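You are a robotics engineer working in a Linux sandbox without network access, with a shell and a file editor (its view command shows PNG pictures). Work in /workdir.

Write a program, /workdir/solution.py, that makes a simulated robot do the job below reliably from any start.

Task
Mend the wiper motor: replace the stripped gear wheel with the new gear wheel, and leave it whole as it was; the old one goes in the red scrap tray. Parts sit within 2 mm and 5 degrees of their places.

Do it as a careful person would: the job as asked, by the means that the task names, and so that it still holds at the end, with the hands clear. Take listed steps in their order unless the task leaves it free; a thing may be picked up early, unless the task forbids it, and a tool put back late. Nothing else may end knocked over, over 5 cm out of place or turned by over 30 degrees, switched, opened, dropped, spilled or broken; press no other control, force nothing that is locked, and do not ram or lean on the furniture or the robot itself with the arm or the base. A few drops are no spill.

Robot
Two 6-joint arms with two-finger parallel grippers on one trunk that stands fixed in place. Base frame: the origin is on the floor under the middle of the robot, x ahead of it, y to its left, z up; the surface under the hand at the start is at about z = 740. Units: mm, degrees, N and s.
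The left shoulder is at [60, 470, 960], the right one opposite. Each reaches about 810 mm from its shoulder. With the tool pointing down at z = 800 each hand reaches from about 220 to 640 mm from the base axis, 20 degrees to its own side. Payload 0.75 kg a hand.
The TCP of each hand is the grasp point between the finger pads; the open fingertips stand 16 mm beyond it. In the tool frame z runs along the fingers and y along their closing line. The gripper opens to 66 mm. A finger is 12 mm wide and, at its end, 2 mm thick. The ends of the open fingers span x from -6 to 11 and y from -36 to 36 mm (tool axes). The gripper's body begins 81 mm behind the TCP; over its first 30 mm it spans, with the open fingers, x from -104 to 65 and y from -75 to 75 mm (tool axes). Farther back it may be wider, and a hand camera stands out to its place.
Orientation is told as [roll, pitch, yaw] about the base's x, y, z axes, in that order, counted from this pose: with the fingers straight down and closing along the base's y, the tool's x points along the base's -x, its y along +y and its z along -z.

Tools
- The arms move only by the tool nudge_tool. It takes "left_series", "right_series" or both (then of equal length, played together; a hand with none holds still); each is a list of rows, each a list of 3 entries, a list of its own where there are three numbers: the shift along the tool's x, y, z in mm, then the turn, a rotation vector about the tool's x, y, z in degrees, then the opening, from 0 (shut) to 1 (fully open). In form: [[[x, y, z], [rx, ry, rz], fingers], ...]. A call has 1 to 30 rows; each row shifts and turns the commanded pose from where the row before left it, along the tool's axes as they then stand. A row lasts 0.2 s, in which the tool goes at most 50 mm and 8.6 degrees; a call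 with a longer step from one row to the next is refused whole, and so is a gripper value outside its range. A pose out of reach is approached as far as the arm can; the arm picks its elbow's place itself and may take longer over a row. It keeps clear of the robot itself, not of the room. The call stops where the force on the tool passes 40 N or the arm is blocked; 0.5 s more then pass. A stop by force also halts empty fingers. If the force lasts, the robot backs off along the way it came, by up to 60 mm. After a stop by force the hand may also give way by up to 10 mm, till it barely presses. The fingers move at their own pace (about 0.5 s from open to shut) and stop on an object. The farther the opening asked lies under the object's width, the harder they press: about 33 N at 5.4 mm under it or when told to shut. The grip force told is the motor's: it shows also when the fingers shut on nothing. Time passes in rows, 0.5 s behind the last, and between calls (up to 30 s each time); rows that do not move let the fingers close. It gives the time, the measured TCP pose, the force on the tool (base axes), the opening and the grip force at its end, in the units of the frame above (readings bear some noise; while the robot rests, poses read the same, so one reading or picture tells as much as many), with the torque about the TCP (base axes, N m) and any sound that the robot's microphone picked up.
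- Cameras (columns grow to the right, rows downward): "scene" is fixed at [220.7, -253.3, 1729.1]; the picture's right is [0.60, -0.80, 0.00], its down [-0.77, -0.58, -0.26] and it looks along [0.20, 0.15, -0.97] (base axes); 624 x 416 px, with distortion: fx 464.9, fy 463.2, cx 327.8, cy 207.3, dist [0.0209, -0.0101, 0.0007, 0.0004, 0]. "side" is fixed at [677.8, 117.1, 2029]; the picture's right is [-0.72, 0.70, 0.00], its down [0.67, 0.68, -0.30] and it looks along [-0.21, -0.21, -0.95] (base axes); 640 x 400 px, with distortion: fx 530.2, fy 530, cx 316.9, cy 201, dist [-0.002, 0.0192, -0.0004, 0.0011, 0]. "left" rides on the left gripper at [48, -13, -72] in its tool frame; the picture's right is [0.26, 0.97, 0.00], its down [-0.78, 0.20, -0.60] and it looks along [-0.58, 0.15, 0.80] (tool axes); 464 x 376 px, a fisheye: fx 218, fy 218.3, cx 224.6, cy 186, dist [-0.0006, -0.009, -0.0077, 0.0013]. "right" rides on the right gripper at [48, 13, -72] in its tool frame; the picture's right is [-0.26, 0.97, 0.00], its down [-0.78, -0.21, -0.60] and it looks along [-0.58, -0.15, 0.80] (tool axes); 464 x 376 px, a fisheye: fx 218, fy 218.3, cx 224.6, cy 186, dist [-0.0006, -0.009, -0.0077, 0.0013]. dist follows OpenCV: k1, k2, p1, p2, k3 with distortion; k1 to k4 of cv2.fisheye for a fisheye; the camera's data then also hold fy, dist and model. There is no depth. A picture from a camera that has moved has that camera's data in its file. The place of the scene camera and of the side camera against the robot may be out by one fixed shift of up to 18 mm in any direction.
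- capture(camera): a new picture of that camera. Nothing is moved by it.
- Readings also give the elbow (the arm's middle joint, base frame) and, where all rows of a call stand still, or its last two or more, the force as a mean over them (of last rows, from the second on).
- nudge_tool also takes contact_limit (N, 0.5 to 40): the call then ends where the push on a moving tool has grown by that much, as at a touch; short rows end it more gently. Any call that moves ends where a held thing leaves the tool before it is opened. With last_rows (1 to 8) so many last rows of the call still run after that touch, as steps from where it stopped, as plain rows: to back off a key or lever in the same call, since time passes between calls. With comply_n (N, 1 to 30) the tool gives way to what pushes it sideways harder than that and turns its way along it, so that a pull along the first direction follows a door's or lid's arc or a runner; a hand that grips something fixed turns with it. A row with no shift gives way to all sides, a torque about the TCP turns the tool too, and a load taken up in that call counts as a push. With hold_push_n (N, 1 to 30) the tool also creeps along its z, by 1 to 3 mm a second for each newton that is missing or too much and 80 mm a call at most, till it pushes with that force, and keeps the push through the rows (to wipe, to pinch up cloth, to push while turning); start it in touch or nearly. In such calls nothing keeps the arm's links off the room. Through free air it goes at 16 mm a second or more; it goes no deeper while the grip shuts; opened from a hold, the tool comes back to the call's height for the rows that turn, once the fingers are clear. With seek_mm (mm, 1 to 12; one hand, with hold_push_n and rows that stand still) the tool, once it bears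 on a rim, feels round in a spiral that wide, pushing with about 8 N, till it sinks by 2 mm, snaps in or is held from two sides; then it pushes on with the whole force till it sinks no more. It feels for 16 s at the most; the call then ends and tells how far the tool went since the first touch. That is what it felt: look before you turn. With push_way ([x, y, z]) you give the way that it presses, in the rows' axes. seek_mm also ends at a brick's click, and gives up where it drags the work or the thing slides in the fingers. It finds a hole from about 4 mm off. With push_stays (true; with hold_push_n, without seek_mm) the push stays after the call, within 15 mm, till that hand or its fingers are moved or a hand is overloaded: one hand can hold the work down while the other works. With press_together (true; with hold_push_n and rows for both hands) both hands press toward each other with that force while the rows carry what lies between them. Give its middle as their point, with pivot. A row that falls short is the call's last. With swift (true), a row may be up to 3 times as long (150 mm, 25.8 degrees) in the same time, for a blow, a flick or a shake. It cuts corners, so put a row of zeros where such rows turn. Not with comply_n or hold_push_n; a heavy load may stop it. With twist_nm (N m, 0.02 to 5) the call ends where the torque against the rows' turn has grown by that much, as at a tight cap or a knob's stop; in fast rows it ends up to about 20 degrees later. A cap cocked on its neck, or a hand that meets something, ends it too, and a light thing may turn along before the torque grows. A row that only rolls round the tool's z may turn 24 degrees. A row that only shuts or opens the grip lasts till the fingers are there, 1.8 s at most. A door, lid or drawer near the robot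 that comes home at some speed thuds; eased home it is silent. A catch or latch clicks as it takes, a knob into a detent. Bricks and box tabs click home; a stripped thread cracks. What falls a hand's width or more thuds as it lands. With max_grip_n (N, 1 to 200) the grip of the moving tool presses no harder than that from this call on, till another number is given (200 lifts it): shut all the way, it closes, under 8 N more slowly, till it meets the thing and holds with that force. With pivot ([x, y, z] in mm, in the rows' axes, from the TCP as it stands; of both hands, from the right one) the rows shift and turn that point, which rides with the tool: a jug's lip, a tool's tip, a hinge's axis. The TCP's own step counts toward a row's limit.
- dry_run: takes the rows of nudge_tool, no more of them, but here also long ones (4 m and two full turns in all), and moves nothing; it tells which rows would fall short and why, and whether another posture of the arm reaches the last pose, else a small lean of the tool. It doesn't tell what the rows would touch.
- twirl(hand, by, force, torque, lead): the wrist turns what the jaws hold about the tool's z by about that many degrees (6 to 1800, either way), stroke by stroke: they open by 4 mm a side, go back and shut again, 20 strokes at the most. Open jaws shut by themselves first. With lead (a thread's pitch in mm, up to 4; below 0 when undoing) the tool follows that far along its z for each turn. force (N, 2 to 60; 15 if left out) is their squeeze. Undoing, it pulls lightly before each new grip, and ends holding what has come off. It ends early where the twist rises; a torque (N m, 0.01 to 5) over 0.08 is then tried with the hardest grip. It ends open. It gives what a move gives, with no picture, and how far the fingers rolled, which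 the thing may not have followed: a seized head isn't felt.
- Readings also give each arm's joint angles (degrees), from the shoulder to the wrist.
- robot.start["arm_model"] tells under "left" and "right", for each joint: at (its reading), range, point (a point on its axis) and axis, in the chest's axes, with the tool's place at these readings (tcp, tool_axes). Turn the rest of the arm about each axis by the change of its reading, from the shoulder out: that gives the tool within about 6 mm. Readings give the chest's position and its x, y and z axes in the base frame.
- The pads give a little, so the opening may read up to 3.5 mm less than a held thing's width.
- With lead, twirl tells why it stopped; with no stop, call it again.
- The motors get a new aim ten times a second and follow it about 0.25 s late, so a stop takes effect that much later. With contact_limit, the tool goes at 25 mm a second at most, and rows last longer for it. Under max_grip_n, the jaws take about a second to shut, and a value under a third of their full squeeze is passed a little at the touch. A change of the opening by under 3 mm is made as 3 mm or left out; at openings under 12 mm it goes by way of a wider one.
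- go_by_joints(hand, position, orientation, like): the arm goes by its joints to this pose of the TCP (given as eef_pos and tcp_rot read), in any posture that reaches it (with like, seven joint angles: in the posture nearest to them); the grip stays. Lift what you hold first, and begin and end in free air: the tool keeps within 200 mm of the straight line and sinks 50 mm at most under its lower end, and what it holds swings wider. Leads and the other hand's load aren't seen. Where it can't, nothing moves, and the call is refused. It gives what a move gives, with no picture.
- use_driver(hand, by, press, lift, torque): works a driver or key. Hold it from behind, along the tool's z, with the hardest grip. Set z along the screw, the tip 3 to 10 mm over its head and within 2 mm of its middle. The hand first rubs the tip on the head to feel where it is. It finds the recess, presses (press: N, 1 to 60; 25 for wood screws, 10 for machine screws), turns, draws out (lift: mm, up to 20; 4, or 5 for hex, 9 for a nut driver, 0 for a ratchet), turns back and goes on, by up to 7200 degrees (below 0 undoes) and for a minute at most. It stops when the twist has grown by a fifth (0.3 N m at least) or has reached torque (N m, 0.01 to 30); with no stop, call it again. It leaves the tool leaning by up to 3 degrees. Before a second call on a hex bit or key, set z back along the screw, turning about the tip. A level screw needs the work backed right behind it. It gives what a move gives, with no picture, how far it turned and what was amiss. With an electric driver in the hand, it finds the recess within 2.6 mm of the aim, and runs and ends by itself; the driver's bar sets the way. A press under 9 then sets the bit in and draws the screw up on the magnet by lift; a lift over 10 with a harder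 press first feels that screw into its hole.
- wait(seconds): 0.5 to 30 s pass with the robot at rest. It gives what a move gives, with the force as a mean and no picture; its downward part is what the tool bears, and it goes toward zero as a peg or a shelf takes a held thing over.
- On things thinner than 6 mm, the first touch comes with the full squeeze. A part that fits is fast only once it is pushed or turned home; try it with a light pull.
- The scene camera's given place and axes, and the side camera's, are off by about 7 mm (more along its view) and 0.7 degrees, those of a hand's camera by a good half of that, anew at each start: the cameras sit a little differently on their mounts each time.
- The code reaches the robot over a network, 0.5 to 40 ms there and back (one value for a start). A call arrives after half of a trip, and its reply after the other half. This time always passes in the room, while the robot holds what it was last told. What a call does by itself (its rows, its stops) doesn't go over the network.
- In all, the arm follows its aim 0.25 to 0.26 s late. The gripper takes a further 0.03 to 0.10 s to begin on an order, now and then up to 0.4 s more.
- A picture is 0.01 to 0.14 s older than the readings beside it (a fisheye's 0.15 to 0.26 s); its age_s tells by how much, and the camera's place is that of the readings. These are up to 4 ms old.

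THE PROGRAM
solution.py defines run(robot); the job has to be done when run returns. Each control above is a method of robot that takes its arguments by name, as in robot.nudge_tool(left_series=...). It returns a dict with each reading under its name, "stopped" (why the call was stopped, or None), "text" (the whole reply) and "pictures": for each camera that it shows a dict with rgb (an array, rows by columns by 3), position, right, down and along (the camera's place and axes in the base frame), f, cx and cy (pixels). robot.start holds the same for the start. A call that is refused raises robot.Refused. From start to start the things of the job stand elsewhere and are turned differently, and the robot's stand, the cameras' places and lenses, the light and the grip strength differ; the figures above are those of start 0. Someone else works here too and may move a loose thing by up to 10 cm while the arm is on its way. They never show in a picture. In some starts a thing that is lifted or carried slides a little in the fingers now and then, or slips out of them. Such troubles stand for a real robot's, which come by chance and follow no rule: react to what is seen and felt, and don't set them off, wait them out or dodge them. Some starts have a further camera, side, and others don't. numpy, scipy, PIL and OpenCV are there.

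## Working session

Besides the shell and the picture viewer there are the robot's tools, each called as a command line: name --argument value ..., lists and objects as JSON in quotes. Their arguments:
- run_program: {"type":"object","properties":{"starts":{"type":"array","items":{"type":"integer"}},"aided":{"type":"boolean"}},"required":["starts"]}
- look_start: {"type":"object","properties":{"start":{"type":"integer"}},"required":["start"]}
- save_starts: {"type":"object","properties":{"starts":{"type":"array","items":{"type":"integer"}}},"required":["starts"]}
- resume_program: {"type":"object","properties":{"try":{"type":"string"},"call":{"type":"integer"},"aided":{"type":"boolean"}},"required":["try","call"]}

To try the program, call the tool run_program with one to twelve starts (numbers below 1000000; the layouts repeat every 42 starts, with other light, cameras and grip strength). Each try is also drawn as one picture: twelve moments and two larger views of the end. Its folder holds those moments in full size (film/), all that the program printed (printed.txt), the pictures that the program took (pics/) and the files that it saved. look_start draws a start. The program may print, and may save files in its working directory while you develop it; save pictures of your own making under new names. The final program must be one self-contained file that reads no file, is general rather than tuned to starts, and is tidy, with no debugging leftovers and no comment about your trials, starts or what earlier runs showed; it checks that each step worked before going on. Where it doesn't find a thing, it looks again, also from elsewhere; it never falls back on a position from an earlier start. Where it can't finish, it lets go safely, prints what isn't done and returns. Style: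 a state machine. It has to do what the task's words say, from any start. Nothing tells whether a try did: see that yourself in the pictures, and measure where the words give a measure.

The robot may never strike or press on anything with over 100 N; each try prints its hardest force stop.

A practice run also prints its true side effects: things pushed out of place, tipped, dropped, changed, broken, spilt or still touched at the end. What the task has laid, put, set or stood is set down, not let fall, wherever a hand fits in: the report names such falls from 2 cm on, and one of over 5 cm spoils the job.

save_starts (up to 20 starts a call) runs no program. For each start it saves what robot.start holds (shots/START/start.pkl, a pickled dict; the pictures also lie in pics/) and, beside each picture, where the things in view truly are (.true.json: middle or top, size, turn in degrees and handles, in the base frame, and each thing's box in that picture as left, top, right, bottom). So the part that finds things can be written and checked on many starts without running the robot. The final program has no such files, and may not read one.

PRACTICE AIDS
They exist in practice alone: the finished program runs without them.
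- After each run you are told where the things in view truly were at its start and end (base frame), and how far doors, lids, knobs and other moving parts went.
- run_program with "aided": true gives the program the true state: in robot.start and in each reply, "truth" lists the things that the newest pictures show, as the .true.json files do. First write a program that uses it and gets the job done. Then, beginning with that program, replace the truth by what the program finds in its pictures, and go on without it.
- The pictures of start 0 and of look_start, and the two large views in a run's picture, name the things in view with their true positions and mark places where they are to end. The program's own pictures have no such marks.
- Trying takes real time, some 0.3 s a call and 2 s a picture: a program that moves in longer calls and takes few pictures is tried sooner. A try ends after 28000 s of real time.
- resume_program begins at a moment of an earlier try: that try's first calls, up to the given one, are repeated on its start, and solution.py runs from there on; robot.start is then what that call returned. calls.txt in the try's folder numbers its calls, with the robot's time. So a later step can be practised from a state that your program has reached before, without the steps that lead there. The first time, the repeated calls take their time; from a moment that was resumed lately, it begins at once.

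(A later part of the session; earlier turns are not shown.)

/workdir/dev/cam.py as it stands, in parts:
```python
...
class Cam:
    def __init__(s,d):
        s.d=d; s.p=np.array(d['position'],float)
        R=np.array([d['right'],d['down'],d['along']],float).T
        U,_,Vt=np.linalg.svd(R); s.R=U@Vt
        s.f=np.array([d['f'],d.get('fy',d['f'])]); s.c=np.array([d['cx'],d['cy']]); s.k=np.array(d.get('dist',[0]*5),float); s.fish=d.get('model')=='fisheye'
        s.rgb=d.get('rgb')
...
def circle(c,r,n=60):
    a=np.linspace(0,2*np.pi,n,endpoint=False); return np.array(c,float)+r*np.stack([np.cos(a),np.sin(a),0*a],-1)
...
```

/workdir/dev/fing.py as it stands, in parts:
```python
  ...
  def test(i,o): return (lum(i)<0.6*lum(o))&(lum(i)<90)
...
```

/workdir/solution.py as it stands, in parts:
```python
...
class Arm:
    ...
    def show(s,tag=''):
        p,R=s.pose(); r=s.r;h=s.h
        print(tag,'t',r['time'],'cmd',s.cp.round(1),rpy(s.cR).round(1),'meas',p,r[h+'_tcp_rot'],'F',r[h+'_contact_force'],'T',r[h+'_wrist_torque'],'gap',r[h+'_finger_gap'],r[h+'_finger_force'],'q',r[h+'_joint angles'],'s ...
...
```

View /workdir/dev/a.png

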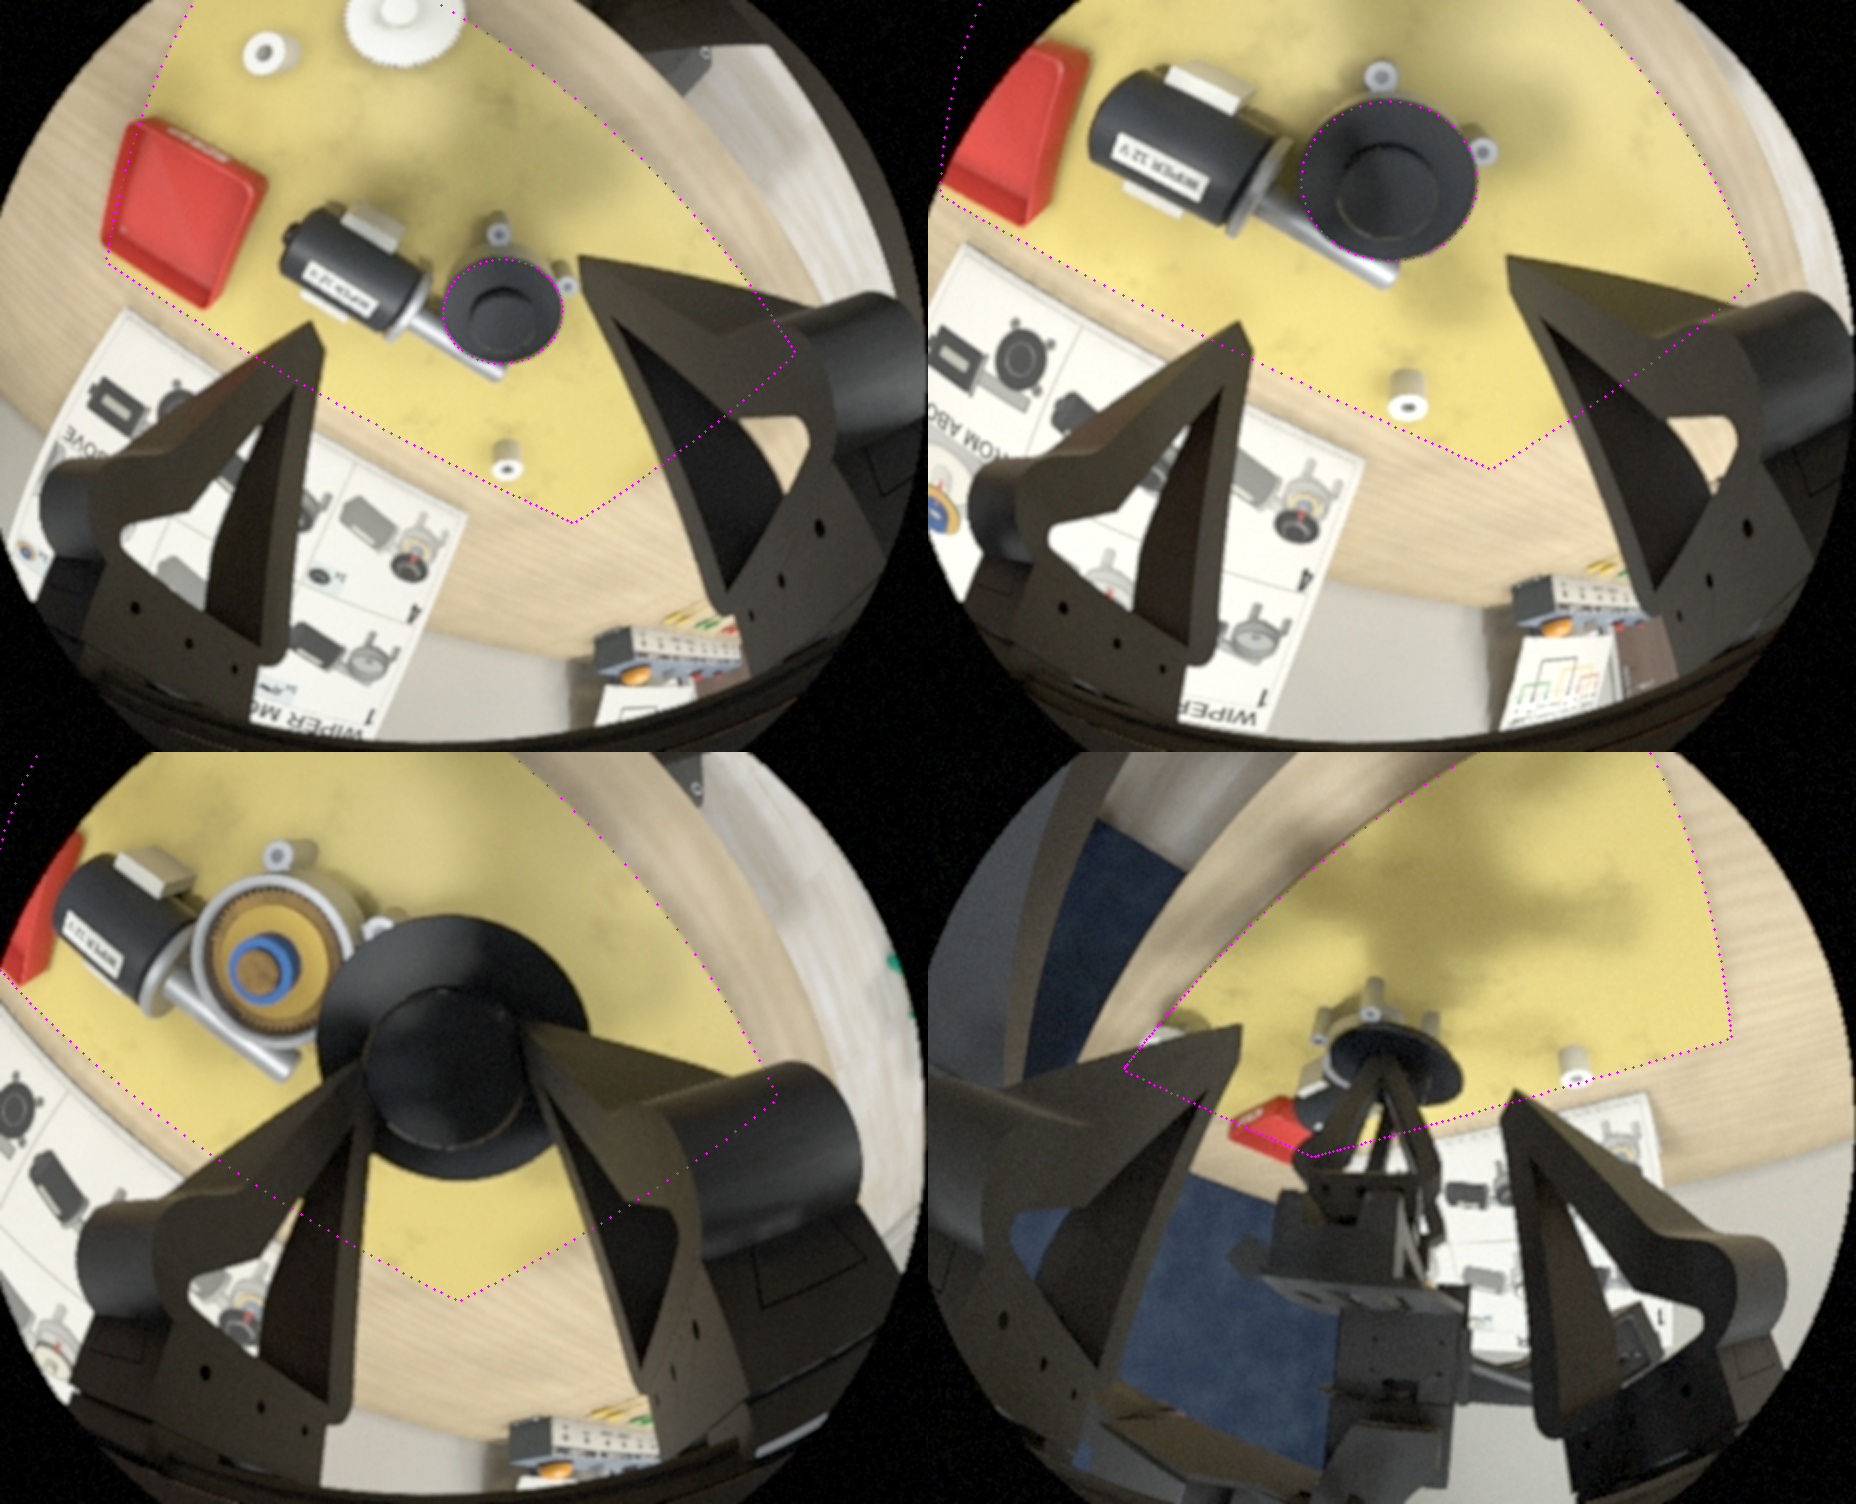

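View /workdir/dev/b.png

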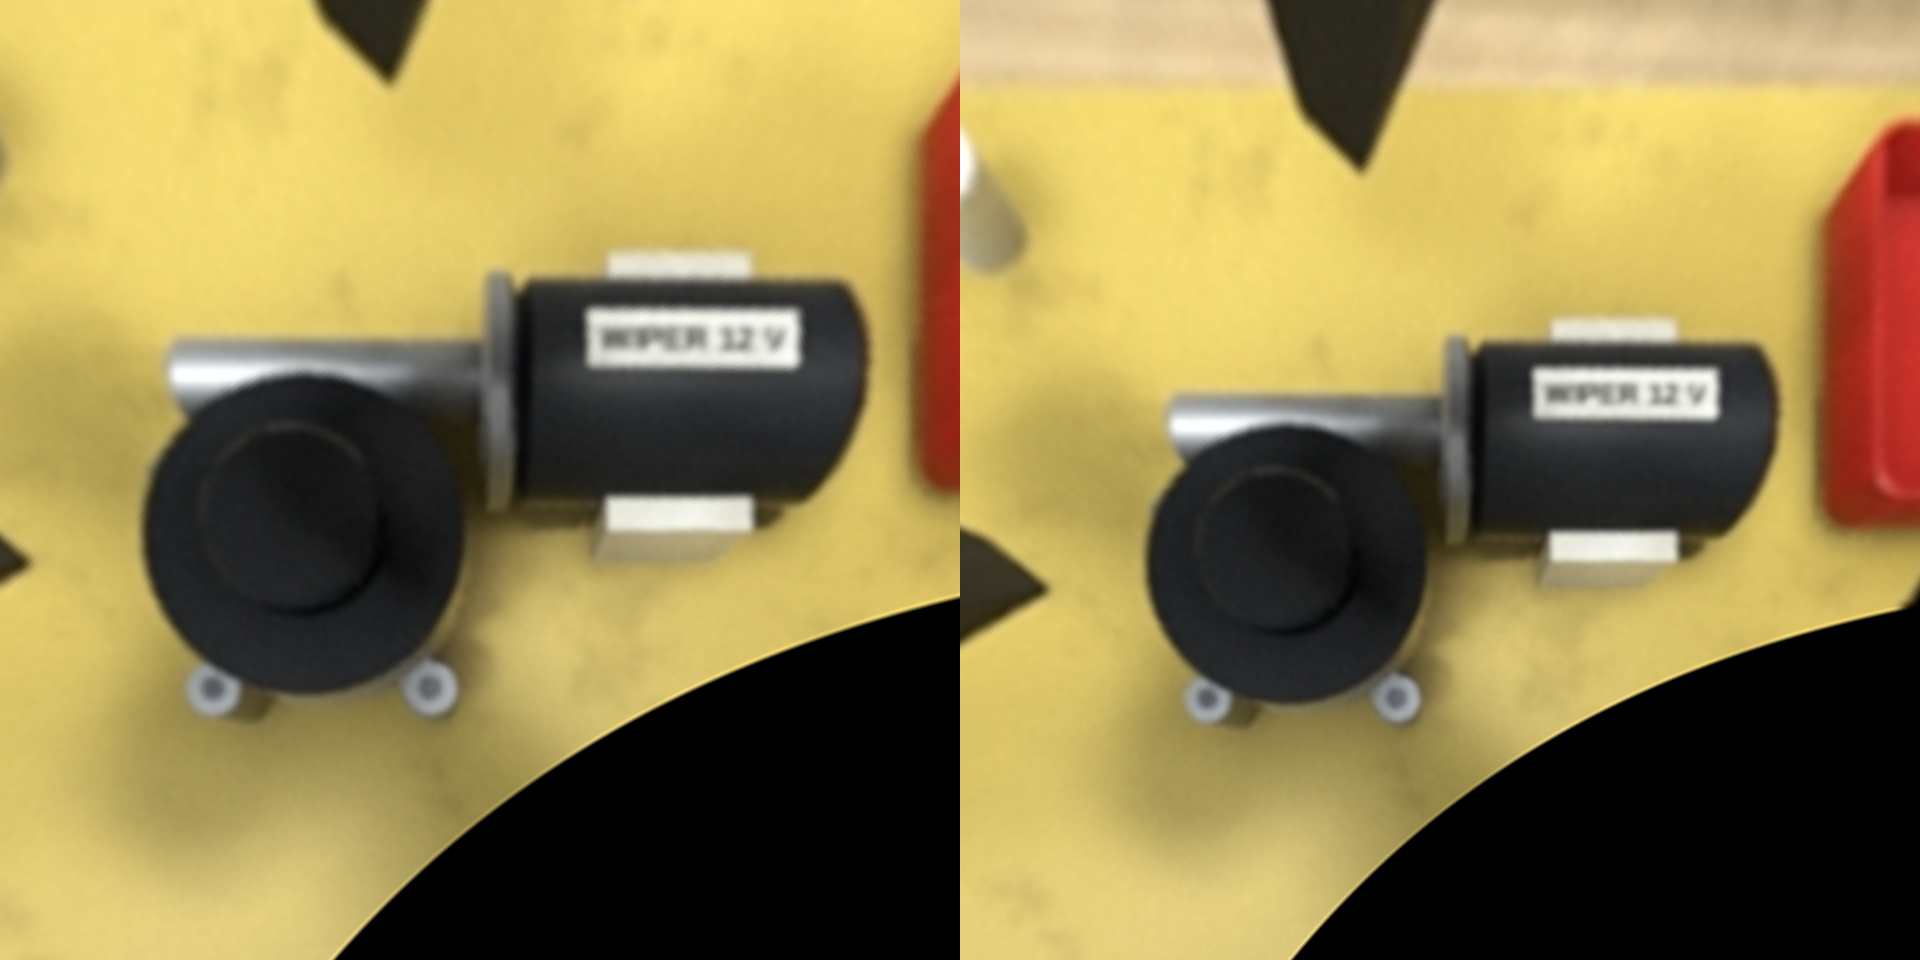

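```bash
cd /workdir; mkdir -p src; cat > src/10_geometry.py <<'E'
"""Mend the wiper motor: swap the stripped gear wheel for the new one and close the case again.

All places are told in the board's frame: its origin lies under the gear case, x runs across the board away
from the robot, y along it, and z is the height over the floor.  Each picture of the right hand's camera is
fitted to the board and the motor, which tells where the fingertips truly are.  Units: mm, degrees, N.
"""
from collections import namedtuple

import cv2
import numpy as np
from scipy.spatial.transform import Rotation

UP = np.array([0.0, 0.0, 1.0])


# ---------------------------------------------------------------------------------------------- geometry

def turn(rotvec):
    return Rotation.from_rotvec(rotvec, degrees=True).as_matrix()


def rotvec(matrix):
    return Rotation.from_matrix(matrix).as_rotvec(degrees=True)


def frame(axes=np.eye(3), origin=(0, 0, 0)):
    pose = np.eye(4)
    pose[:3, :3], pose[:3, 3] = axes, origin
    return pose


def inverse(pose):
    return frame(pose[:3, :3].T, -pose[:3, :3].T @ pose[:3, 3])


def carry(pose, points):
    return np.asarray(points, float) @ pose[:3, :3].T + pose[:3, 3]


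def offset(pose, step):
    """The pose shifted by step[:3] and turned about its own origin by step[3:], both in the parent's axes."""
    step = np.asarray(step, float)
    axes = turn(step[3:]) @ pose[:3, :3] if len(step) > 3 else pose[:3, :3]
    return frame(axes, pose[:3, 3] + step[:3])


def difference(start, end):
    """The step with which offset() leads from start to end."""
    return np.r_[end[:3, 3] - start[:3, 3], rotvec(end[:3, :3] @ start[:3, :3].T)]


def length(vector):
    return float(np.linalg.norm(vector))


def unit(vectors):
    return vectors / (np.linalg.norm(vectors, axis=-1, keepdims=True) + 1e-12)


def angle(a, b):
    return float(np.degrees(np.arccos(np.clip(unit(a) @ unit(b), -1, 1))))


def swing(a, b):
    """The shortest turn that takes direction a to direction b."""
    axis = np.cross(a, b)
    return turn(unit(axis if length(axis) > 1e-9 else np.cross(a, [0.6, 0.8, 0.0])) * angle(a, b))


def square(axes):
    u, _, vt = np.linalg.svd(np.asarray(axes, float))
    return u @ vt


E
cat > src/20_arm.py <<'E'
# --------------------------------------------------------------------------------------------------- arm

TOOL_DOWN = np.diag([-1.0, 1.0, -1.0])
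TIP = frame(origin=(3.8, 0.0, 16.5))          # the middle between the fingertips, in the tool's frame
FULL_GAP = 66.0


class Arm:
    """Moves the fingertips of one arm, in the frame of its own readings.

    Friction holds each joint until its command leads it by some angle, which differs with the direction.
    These leads are learnt from the readings and added to the commands, so that the tips keep to their line.
    """

    JOINTS = [0, 1, 3, 4, 5, 6]
    FINE = np.array([0.025, 0.03, 0.06, 0.12, 0.08, 0.2])

    def __init__(self, robot, side):
        self.robot, self.side = robot, side
        model = robot.start["arm_model"][side]
        chest = frame(square(np.transpose(robot.start["chest axes"])), robot.start["chest position"])
        self.zero = np.array(model["at"])[self.JOINTS]
        self.limits = np.array(model["range"])[self.JOINTS]
        self.pivots = carry(chest, np.array(model["point"])[self.JOINTS])
        self.axes = unit(np.array(model["axis"])[self.JOINTS]) @ chest[:3, :3].T
        self.home = chest @ frame(square(np.transpose(model["tool_axes"])), model["tcp"]) @ TIP
        self.shoulder = self.pivots[1]
        self.lead_up = np.array([0.12, 0.3, 0.5, 0.5, 0.1, 0.15])
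        self.lead_down = np.array([-0.18, -2.0, -0.35, 0.0, -0.35, -0.15])
        self.read(robot.start)
        self.command = self.pose
        self.opening = self.gap / FULL_GAP

    def read(self, reply):
        self.reply = reply
        axes = Rotation.from_euler("xyz", reply[self.side + "_tcp_rot"], degrees=True).as_matrix() @ TOOL_DOWN
        self.pose = frame(axes, reply[self.side + "_eef_pos"]) @ TIP
        self.joints = self.solve(self.pose, np.array(reply[self.side + "_joint angles"])[self.JOINTS])[0]
        self.gap = reply[self.side + "_finger_gap"]
        self.force = np.array(reply[self.side + "_contact_force"])

    def forward(self, joints):
        """The pose of the tips at these joint angles, and its change per degree of each joint."""
        chain, axes, pivots = np.eye(4), [], []
        for axis, pivot, change in zip(self.axes, self.pivots, joints - self.zero):
            axes.append(chain[:3, :3] @ axis)
            pivots.append(carry(chain, pivot))
            spin = turn(axis * change)
            chain = chain @ frame(spin, pivot - spin @ pivot)
        pose = chain @ self.home
        return pose, np.vstack([np.radians(np.cross(axes, pose[:3, 3] - pivots)).T, np.transpose(axes)])

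    def solve(self, pose, joints):
        """Joint angles for a pose, near the given ones, and whether they reach it with room to spare."""
        joints = np.array(joints, float)
        for _ in range(40):
            now, slope = self.forward(joints)
            change = np.linalg.solve(slope.T @ slope + 1e-4 * np.eye(6), slope.T @ difference(now, pose))
            joints += change / max(1.0, np.abs(change).max() / 12)
            if np.abs(change).max() < 2e-3:
                inside = np.all((joints > self.limits[:, 0] + 4) & (joints < self.limits[:, 1] - 4))
                return joints, bool(inside and joints[2] > 22)
        return joints, False

    def lead(self, travel):
        """The lead for each joint that is to travel so far; one that is to stay is left slack."""
        slack = (self.lead_up + self.lead_down) / 2
        slack[1] = self.lead_up[1] - 0.5
        return np.where(travel > self.FINE, self.lead_up, np.where(travel < -self.FINE, self.lead_down, slack))

    def send(self, poses, **options):
        """Commands one row for each pose."""
        rows = []
        for pose in poses:
            step = TIP @ inverse(self.command) @ pose @ inverse(TIP)
            parts = int(max(length(step[:3, 3]) / 45, length(rotvec(step[:3, :3])) / 8)) + 1
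            whole, start = difference(self.command, pose), self.command
            for part in range(1, parts + 1):
                target = offset(start, whole * part / parts)
                step = TIP @ inverse(self.command) @ target @ inverse(TIP)
                rows.append([step[:3, 3].tolist(), rotvec(step[:3, :3]).tolist(), float(self.opening)])
                self.command = target
        for first in range(0, len(rows), 30):
            self.read(self.robot.nudge_tool(**{self.side + "_series": rows[first:first + 30]}, **options))
            if self.reply["stopped"]:
                raise Stopped(self.reply["stopped"])

    def move(self, goal, pace=25.0, learn=True, slack=True, start=None):
        """Goes straight to the goal, at most pace mm a row."""
        start = self.pose if start is None else start
        before = self.joints
        way = difference(start, goal)
        count = int(max(length(way[:3]) / pace, length(way[3:]) / min(6.0, pace))) + 1
        path = [self.solve(start, before)[0]]
        for row in range(1, count + 1):
            joints, reached = self.solve(offset(start, way * row / count), path[-1])
            if not reached and row == count:
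                raise OutOfReach(goal[:3, 3].round())
            path.append(joints)
        span = max(1, int(np.ceil(count / max(1.0, length(way[:3]) / 12))))
        travels = [path[min(count, max(row, span))] - path[max(0, row - span)] for row in range(1, count + 1)]
        commands = [joints + self.lead(travel) for joints, travel in zip(path[1:], travels)]
        commands = [path[0] + self.lead(travels[0])] * (count > 1) + commands + commands[-1:] * 2
        rest = [path[-1] + self.lead(np.zeros(6))] * slack
        self.send([self.forward(joints)[0] for joints in commands + rest])
        if learn:
            change = np.clip(0.6 * (path[-1] - self.joints), -0.4, 0.4)
            self.lead_up += change * (travels[-1] > self.FINE)
            self.lead_down += change * (travels[-1] < -self.FINE)

    def settle(self, goal, within=0.5, tries=4):
        """Corrects until the readings are at the goal."""
        for _ in range(tries):
            miss = difference(self.pose, goal)
            if length(miss[:2]) < within and abs(miss[2]) < 2 * within and length(miss[3:]) < 0.4 + within / 2:
                break
            self.move(goal)

    def fingers(self, gap):
        self.opening = min(1.0, gap / FULL_GAP)
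        self.send([self.command] * 3)


class Stopped(Exception):
    """The robot ended a move by itself."""


class OutOfReach(Exception):
    """The arm cannot take a pose."""


E
cat > src/30_picture.py <<'E'
# ---------------------------------------------------------------------------------------------- pictures

def brightness(rgb):
    return rgb.mean(-1)


def yellowness(rgb):
    return (2 * rgb[..., 1] - rgb[..., 0] - rgb[..., 2]) / (rgb.sum(-1) + 10)


def warmth(rgb):
    return (rgb[..., 1] - rgb[..., 2]) / (rgb[..., 1] + rgb[..., 2] + 10)


def blueness(rgb):
    return (rgb[..., 2] - rgb[..., 0]) / (rgb[..., 2] + rgb[..., 0] + 20)


def redness(rgb):
    return (rgb[..., 0] - rgb[..., 1]) / (rgb[..., 0] + rgb[..., 1] + 20)


class Picture:
    """One picture of a hand camera, with its fisheye lens."""

    VIEW_RADIUS = 226

    def __init__(self, data):
        self.rgb = cv2.GaussianBlur(np.asarray(data["rgb"], np.float32), (0, 0), 0.6)
        self.pose = frame(square(np.transpose([data["right"], data["down"], data["along"]])), data["position"])
        self.focal = np.array([data["f"], data["fy"]])
        self.centre = np.array([data["cx"], data["cy"]])
        self.bend = np.r_[data["dist"][3::-1], 1.0]
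        self.hidden = np.ones(self.rgb.shape[:2], np.uint8)
        cv2.circle(self.hidden, tuple(self.centre.astype(int).tolist()), self.VIEW_RADIUS, 0, -1)

    def pixels(self, points):
        """Where points of the camera's frame show."""
        radius = np.hypot(points[..., 0], points[..., 1]) + 1e-9
        theta = np.minimum(np.arctan2(radius, points[..., 2]), 1.6)
        scale = theta * np.polyval(self.bend, theta ** 2) / radius
        return points[..., :2] * scale[..., None] * self.focal + self.centre

    def rays(self, pixels):
        flat = (np.asarray(pixels, float) - self.centre) / self.focal
        radius = np.linalg.norm(flat, axis=-1, keepdims=True) + 1e-9
        theta = radius
        for _ in range(5):
            theta = radius / np.polyval(self.bend, theta ** 2)
        return np.concatenate([flat * np.sin(theta) / radius, np.cos(theta)], -1)

    def shape(self, points, margin=0):
        """The mask of the convex hull of points of the camera's frame."""
        mask = np.zeros(self.hidden.shape, np.uint8)
        hull = cv2.convexHull(self.pixels(points).round().astype(np.int32))
        cv2.fillConvexPoly(mask, hull, 1)
        if margin:
            cv2.polylines(mask, [hull], True, 1, 2 * margin)
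        return mask

    def colours(self, pixels):
        pixels = np.atleast_2d(pixels).astype(np.float32)
        maps = pixels.reshape(-1, pixels.shape[-2], 2)
        return cv2.remap(self.rgb, maps, None, cv2.INTER_LINEAR).reshape(pixels.shape[:-1] + (3,))

    def shows(self, pixels, hidden=None):
        hidden = self.hidden if hidden is None else hidden
        column, row = np.moveaxis(np.round(pixels).astype(int), -1, 0)
        rows, columns = hidden.shape
        inside = (column > 2) & (column < columns - 3) & (row > 2) & (row < rows - 3)
        return inside & (hidden[row.clip(0, rows - 1), column.clip(0, columns - 1)] == 0)

    def edges(self, pixels, normals, reach, test):
        """Looks along each normal for the best edge that passes test(inner colour, outer colour)."""
        steps = np.arange(-reach - 3, reach + 3.01, 0.5)
        line = pixels[:, None] + normals[:, None] * steps[:, None]
        across = (normals[:, ::-1] * [-1, 1])[:, None]
        profile = (self.colours(line - across) + self.colours(line) + self.colours(line + across)) / 3
        jump = np.linalg.norm(profile[:, 4:-8] - profile[:, 8:-4], axis=2)
        steps = steps[6:-6]
        good = test(profile[:, 1:-11], profile[:, 11:-1]) & (jump > 8)
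        good[:, 1:-1] &= (jump[:, 1:-1] >= jump[:, :-2]) & (jump[:, 1:-1] > jump[:, 2:])
        good[:, [0, -1]] = False
        score = good * np.sqrt(jump) * np.exp(-0.5 * (steps / reach) ** 2)
        rows, best = np.arange(len(pixels)), score.argmax(1).clip(1, len(steps) - 2)
        low, top, high = (jump[rows, best + k] for k in (-1, 0, 1))
        distance = steps[best] + 0.25 * (low - high) / np.minimum(low - 2 * top + high, -1e-6)
        return pixels + normals * distance[:, None], score[rows, best] > 0


# A piece of outline: points, their tangents (anticlockwise round the inside, as the camera sees it), a test.
Edge = namedtuple("Edge", "points tangents test")
# A rigid thing: place(parameters) is its pose in the camera's frame, outline(eye) its edges as seen from eye.
Body = namedtuple("Body", "place outline hidden")
Fit = namedtuple("Fit", "values spread found sought")


def stroke(start, end, count, test, margin=0.0):
    start, end = np.array(start, float), np.array(end, float)
    shares = margin + (1 - 2 * margin) * (np.arange(count) + 0.5) / count
    return Edge(start + (end - start) * shares[:, None], np.tile(unit(end - start), (count, 1)), test)


def rectangle(x0, x1, y0, y1, z, spacing, test, margin=0.0):
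    corners = np.array([(x0, y0, z), (x1, y0, z), (x1, y1, z), (x0, y1, z)], float)
    return [stroke(a, b, max(1, int(length(b - a) / spacing)), test, margin / length(b - a))
            for a, b in zip(corners, np.roll(corners, -1, 0))]


def ring(centre, radius, count, test=None):
    turns = np.arange(count) * 2 * np.pi / count
    outward = np.stack([np.cos(turns), np.sin(turns), 0 * turns], 1)
    return Edge(np.array(centre, float) + radius * outward, np.cross(UP, outward), test)


def only(edge, keep):
    return Edge(edge.points[keep], edge.tangents[keep], edge.test)


def facing(edge, eye):
    """How squarely the wall under each point of a ring faces the eye, from -1 to 1."""
    return (np.cross(edge.tangents, UP) * unit(eye - edge.points)).sum(1)


def drum(radius, bottom, top, count, test, eye):
    """The round parts of an upright cylinder's silhouette."""
    upper, lower = ring((0, 0, top), radius, count, test), ring((0, 0, bottom), radius, count, test)
    return [only(upper, facing(upper, eye) <= 0), only(lower, facing(upper, eye) > 0)]


def fit(picture, bodies, prior, reaches, values=None):
    """Finds the parameters at which the bodies' outlines lie on the picture's edges.

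    prior holds how far each parameter may be from zero; the edges are sought anew within each of the reaches.
    """
    prior = np.asarray(prior, float)
    values = np.zeros(len(prior)) if values is None else np.array(values, float)
    for reach in reaches:
        matches, sought = [], []
        for body in bodies:
            pose = body.place(values)
            parts = [(np.zeros((0, 3)), np.zeros((0, 2)), np.zeros((0, 2)))]
            sought.append(0)
            for edge in body.outline(inverse(pose)[:3, 3]):
                pixels = picture.pixels(carry(pose, edge.points))
                keep = picture.shows(pixels, body.hidden)
                if not keep.any():
                    continue
                edge, pixels = only(edge, keep), pixels[keep]
                along = unit(picture.pixels(carry(pose, edge.points + 0.1 * edge.tangents)) - pixels)
                normals = along[:, ::-1] * [-1, 1]
                found, good = picture.edges(pixels, normals, reach, edge.test)
                good &= picture.shows(found, body.hidden)
                parts.append((edge.points[good], found[good], normals[good]))
                sought[-1] += len(pixels)
            matches.append([np.concatenate(column) for column in zip(*parts)])

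        def misses(trial):
            return [((picture.pixels(carry(body.place(trial), points)) - found) * normals).sum(1)
                    for body, (points, found, normals) in zip(bodies, matches)]

        scale = max(0.4, reach / 5)
        for _ in range(4):
            miss = np.concatenate(misses(values))
            slope = np.stack([np.concatenate(misses(values + step)) - miss
                              for step in 0.01 * np.eye(len(values))], 1) / 0.01
            weight = 1 / (1 + (miss / scale) ** 2) / (2 * scale) ** 2
            normal = slope.T @ (slope * weight[:, None]) + np.diag(prior ** -2)
            values = values - np.linalg.solve(normal, slope.T @ (weight * miss) + values / prior ** 2)
    found = [int((np.abs(miss) < 1.0).sum()) for miss in misses(values)]
    return Fit(values, np.sqrt(np.diag(np.linalg.inv(normal))), found, sought)


E
cat > dev/model0.py <<'E'
def board_edge(i,o): return (warmth(i)-warmth(o)>0.05)&(brightness(i)>70)&(brightness(o)>50)&(yellowness(i)>0.075)&(redness(o)<0.2)
def dark_edge(i,o): return (brightness(i)<0.65*brightness(o))&(brightness(i)<100)
def pale_edge(i,o): return (i[...,2]>1.15*o[...,2])&(warmth(i)<0.15)&(brightness(i)>70)
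def finger_outline(gap):
    out=[]
    for s in (-1,1):
        P=lambda x,w,z: np.array([x,s*(gap/2+w),z])
        for a,b,n,m in ((P(4.85,0.1,0),P(-4.85,0.1,0),5,.15),(P(-4.85,0.1,0),P(-27.6,6.5,-61.5),14,.03),(P(11.9,13,-31.5),P(4.85,2.1,0),12,.05)):
            out.append(stroke(*((a,b) if s>0 else (b,a)),n,dark_edge,m))
    return out
def static(eye):
    E=rectangle(-125,175,-294,256,752,8,board_edge)
    for c in ((-50.4,-202,782),(121.5,108,782)):
        r=ring(c,13,20,pale_edge); E.append(only(r,facing(r,eye)<0.1))
    E+=rectangle(7.3,15.7,-108,-72,782,4,pale_edge,1)[:3]
    return E
def motor(eye):
    E=rectangle(35.2,48.2,-109.5,-63.3,804,3,pale_edge,1)
    for c in ((-32,26.5,782),(-32,-27.5,782)): E.append(ring(c,6.8,16,pale_edge))
    return E
class Hand:
    def __init__(s,robot,origin):
        s.robot=robot; s.arm=Arm(robot,'right'); s.base=frame(origin=-np.array(origin,float)); s.err=np.zeros(6); s.cam=None; s.log=[]
    def tip(s): return offset(s.base@s.arm.pose,s.err)
    def reading(s,pose): return inverse(s.base)@frame(turn(-s.err[3:])@pose[:3,:3],pose[:3,3]-s.err[:3])
    def look(s,tag='',wide=False,cover=False):
        r=s.robot.capture(camera='right'); pic=Picture(r['pictures']['right'])
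        if s.cam is None:
            cam=inverse(s.arm.pose)@pic.pose
            f=fit(pic,[Body(lambda x:inverse(offset(cam,x)),lambda e:finger_outline(s.arm.gap),None)],[3,3,3,.2,.2,.2],(20,14,8,4,2,2)); s.cam=offset(cam,f.values); print('cam',f)
        tip=s.tip(); place=lambda x:inverse(offset(tip,x)@s.cam)
        B=[Body(place,static,None),Body(place,motor,None)]
        if cover: B.append(Body(place,lambda e:drum(35,800,803,60,dark_edge,e),None))
        if wide:
            f=fit(pic,B[:1]+B[2:],[8,8,8,4,4,4],(25,16,10,6,3)); f=fit(pic,B,[8,8,8,4,4,4],(6,3,2),f.values)
        else: f=fit(pic,B,[3,3,3,1.5,1.5,1.5],(10,6,3,2))
        s.err=difference(s.base@s.arm.pose,offset(tip,f.values))
        T={t['name']:(t['centre'],t['tilt']) for t in r.get('truth',[]) if 'gear' in t['name'] or 'disc' in t['name'] or t['name']=='wiper motor'}
        print(len(s.log),tag,'tip',s.tip()[:3,3].round(1),'err',s.err.round(2),'sp',f.spread.round(2),f.found,'F',s.arm.force,'gap',s.arm.gap,{k[:4]:v for k,v in T.items()})
        s.log.append(dict(tag=tag,pic=r['pictures']['right'],tip=s.tip(),cam=s.cam,read=s.arm.pose,q=s.arm.joints,gap=s.arm.gap,truth=r.get('truth'),err=s.err))
    def at(s,p,tilt=15,spin=0):
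        d=np.array(p)-carry(s.base,s.arm.shoulder); yaw=np.degrees(np.arctan2(d[1],d[0]))+spin
        return frame(turn([0,0,yaw])@turn([0,-tilt,0])@TOOL_DOWN,p)
    def go(s,pose,pace=25,fine=0):
        g=s.reading(pose); s.arm.move(g,pace); m=difference(s.arm.pose,g)
        if fine: s.arm.settle(g,fine)
        print('   go miss',m.round(2),difference(s.arm.pose,g).round(2) if fine else '','up',s.arm.lead_up.round(2),'dn',s.arm.lead_down.round(2))
E
cat > dev/exp1.py <<'E'
import pickle
np.set_printoptions(suppress=True,linewidth=250)
def run(robot):
    H=None
    try:
        L=Arm(robot,'left'); L.move(frame(L.pose[:3,:3],[250,330,1030]))
        H=Hand(robot,[427,-41,0]); A=H.arm
        H.go(H.at([-30,-50,920],10)); H.look('first',True,True)
        for p,t,sp in [([-100,-140,900],0,0),([-100,-140,850],15,0),([0,-220,850],15,0),([-60,60,850],20,0),([0,0,870],15,45),([0,0,870],5,-45),([0,0,850],30,0),([0,0,840],15,0)]:
            H.go(H.at(p,t,sp),fine=0.5); H.look('survey',True,True)
        def pick(z,gap,name):
            A.fingers(gap)
            H.go(H.at([0,0,z+20]),fine=0.4); H.look(name+' above')
            H.go(H.at([0,0,z]),5,fine=0.4); H.look(name+' down')
            H.go(H.at([0,0,z]),5,fine=0.4)
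            A.fingers(0); H.look(name+' shut')
            for dz in (4,8,14,24,40):
                H.go(H.at([0,0,z+dz]),2); H.look(name+' lift')
        def put(p,z,name):
            H.go(H.at([p[0],p[1],835],20)); H.look(name+' carried',True)
            H.go(H.at([p[0],p[1],z+6],20),10); H.look(name+' low')
        pick(806,56,'cover')
        H.go(H.at([-70,40,840])); H.look('cover carried',True)
        H.go(H.at([-70,40,772]),10); H.look('cover low')
        for z in (768,764,761,758):
            A.move(H.reading(H.at([-70,40,z])),2,learn=False,slack=False); H.look('cover down')
        A.fingers(56); H.go(H.at([-70,40,790]),5); H.look('cover left')
        H.go(H.at([-70,40,840])); H.look('cover left')
        H.go(H.at([0,0,850])); H.look('open',True)
        pick(799,42,'disc')
        H.go(H.at([-80,-50,840])); H.look('disc carried',True)
        H.go(H.at([-80,-50,765]),10); H.look('disc low')
        for z in (761,757,754,751):
            A.move(H.reading(H.at([-80,-50,z])),2,learn=False,slack=False); H.look('disc down')
        A.fingers(42); H.go(H.at([-80,-50,785]),5); H.look('disc left')
        H.go(H.at([-80,-50,840])); H.go(H.at([0,0,850])); H.look('open',True)
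        pick(798,34,'gear')
        H.go(H.at([0,0,865])); H.go(H.at([80,-224,865])); H.look('gear carried',True)
        H.go(H.at([80,-224,803]),10); H.look('gear low')
        A.move(H.reading(H.at([80,-224,795])),2,learn=False,slack=False); H.look('gear down')
        A.fingers(40); H.go(H.at([80,-224,850]),10); H.look('gear left')
        for p,t,sp in [([0,0,860],15,0),([0,0,825],15,0),([20,20,825],10,0),([0,0,830],30,0),([0,0,830],15,50)]:
            H.go(H.at(p,t,sp)); H.look('empty',True)
    finally:
        pickle.dump(H.log,open('log.pkl','wb'))
E
cat src/10* src/20* src/30* dev/model0.py dev/exp1.py > solution.py; python3 -c "import solution"
```

```text
(no output)
```

run_program --starts '[0]' --aided true

```text
start 0: the program ran to its end; ended at 240 s after 187 calls; force stops 0; side effects: none; picture: runs/007_start0/film.png
truly, at the start (base frame, mm): new gear wheel middle [321.0, -183.0, 779.0], turned -94.0 degrees; gear case cover middle [427.0, -41.0, 805.0], turned -90.0 degrees; scrap top [507.0, -265.0, 756.0], turned -90.0 degrees; red scrap tray middle [507.0, -265.0, 767.0], turned -90.0 degrees; wiper motor middle [442.0, -87.0, 778.0], turned -90.0 degrees; yellow work board middle [452.0, -60.0, 761.0], turned -90.0 degrees
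truly, at the end (base frame, mm): new gear wheel middle [321.0, -183.0, 779.0], turned -94.0 degrees; contact disc middle [346.0, -84.0, 758.0], turned -87.0 degrees; gear case cover middle [350.0, 10.0, 762.0], turned -80.0 degrees; stripped gear wheel middle [507.0, -261.0, 783.0], turned -113.0 degrees; scrap top [507.0, -265.0, 756.0], turned -90.0 degrees; wiper motor middle [441.0, -87.0, 778.0], turned -91.0 degrees; yellow work board middle [452.0, -60.0, 761.0], turned -90.0 degrees; red scrap tray middle [507.0, -265.0, 767.0], turned -90.0 degrees; wiper motor leaflet middle [751.0, -102.0, 873.0], turned -93.0 degrees
  0.11]
53 gear left tip [  79.3 -222.7  855.7] err [ 0.98 -0.62 -0.21 -2.57 -0.62  2.34] sp [0.73 0.48 0.44 0.1  0.24 0.23] [46, 34] F [ 0.1 -0.4  0.9] gap 39.7 {'new ': ([321.0, -183.0, 779.0], 0), 'cont': ([346.0, -84.0, 758.0], 0), 'gear': ([350.0, 10.0, 762.0], 0), 'stri': ([507.0, -261.0, 783.0], 0), 'wipe': ([441.0, -87.0, 778.0], 1)}
   go miss [-1.83  0.45  0.5   0.11 -0.02  0.31]  up [ 0.25  0.14  0.8   0.59 -0.42  0.19] dn [-0.01 -1.92  0.17 -0.07 -0.65 -0.04]
54 empty tip [  0.5  -1.7 856.7] err [-0.32 -1.9  -3.04 -2.23 -1.97  1.97] sp [0.19 0.2  0.27 0.09 0.08 0.09] [103, 65] F [1.8 0.7 1. ] gap 39.7 {'new ': ([321.0, -183.0, 779.0], 0), 'cont': ([346.0, -84.0, 758.0], 0), 'gear': ([350.0, 10.0, 762.0], 0), 'stri': ([507.0, -261.0, 783.0], 0), 'wipe': ([441.0, -87.0, 778.0], 1)}
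   go miss [-0.38  0.83  0.03  0.13  0.22 -0.06]  up [ 0.25  0.2   0.8   0.76 -0.42  0.19] dn [-0.02 -1.92  0.17 -0.07 -0.56 -0.07]
55 empty tip [ -0.3  -0.1 824.9] err [-0.98 -1.2  -3.08 -2.07 -1.79  2.09] sp [0.16 0.19 0.21 0.08 0.07 0.08] [98, 53] F [ 1.   1.7 -0.5] gap 39.7 {'new ': ([321.0, -183.0, 779.0], 0), 'cont': ([346.0, -84.0, 758.0], 0), 'gear': ([350.0, 10.0, 762.0], 0), 'wipe': ([441.0, -87.0, 778.0], 1)}
   go miss [ 1.13  1.69  0.58  0.21 -0.12 -0.13]  up [ 0.25  0.36  0.8   0.76 -0.37  0.27] dn [-0.01 -1.92 -0.19 -0.05 -0.56 -0.07]
56 empty tip [ 21.1  17.9 824.5] err [ 1.24 -1.62 -3.05 -2.23 -2.33  1.64] sp [0.16 0.21 0.24 0.08 0.08 0.08] [87, 47] F [-5.3 -4.4 -0.8] gap 39.7 {'new ': ([321.0, -183.0, 779.0], 0), 'cont': ([346.0, -84.0, 758.0], 0), 'gear': ([350.0, 10.0, 762.0], 0), 'wipe': ([441.0, -87.0, 778.0], 1)}
   go miss [ 0.59  3.1   1.73  0.28 -0.12  0.21]  up [ 0.32  0.36  0.46  0.92 -0.37  0.27] dn [-0.01 -1.82 -0.19 -0.05 -0.48 -0.22]
57 empty tip [ -4.3  -0.5 827.8] err [-2.43  0.99 -3.55 -1.71 -1.76  2.7 ] sp [0.22 0.22 0.19 0.07 0.07 0.09] [101, 45] F [-1.8 -2.3  0.2] gap 39.7 {'new ': ([321.0, -183.0, 779.0], 0), 'cont': ([346.0, -84.0, 758.0], 0), 'gear': ([350.0, 10.0, 762.0], 0), 'wipe': ([441.0, -87.0, 778.0], 1)}
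   go miss [ 1.86 -1.73 -0.78 -0.45 -0.17 -0.03]  up [ 0.32  0.47  0.46  0.6  -0.21  0.27] dn [-0.06 -1.82 -0.37 -0.05 -0.48 -0.12]
58 empty tip [  0.1  -1.1 830.6] err [-0.45 -1.88 -3.69 -2.36 -1.64  1.98] sp [0.27 0.25 0.19 0.08 0.1  0.16] [68, 25] F [-3.9 -3.8 -0.2] gap 39.7 {'new ': ([321.0, -183.0, 779.0], 0), 'cont': ([346.0, -84.0, 758.0], 0), 'gear': ([350.0, 10.0, 762.0], 0), 'wipe': ([441.0, -87.0, 778.0], 1)}
```

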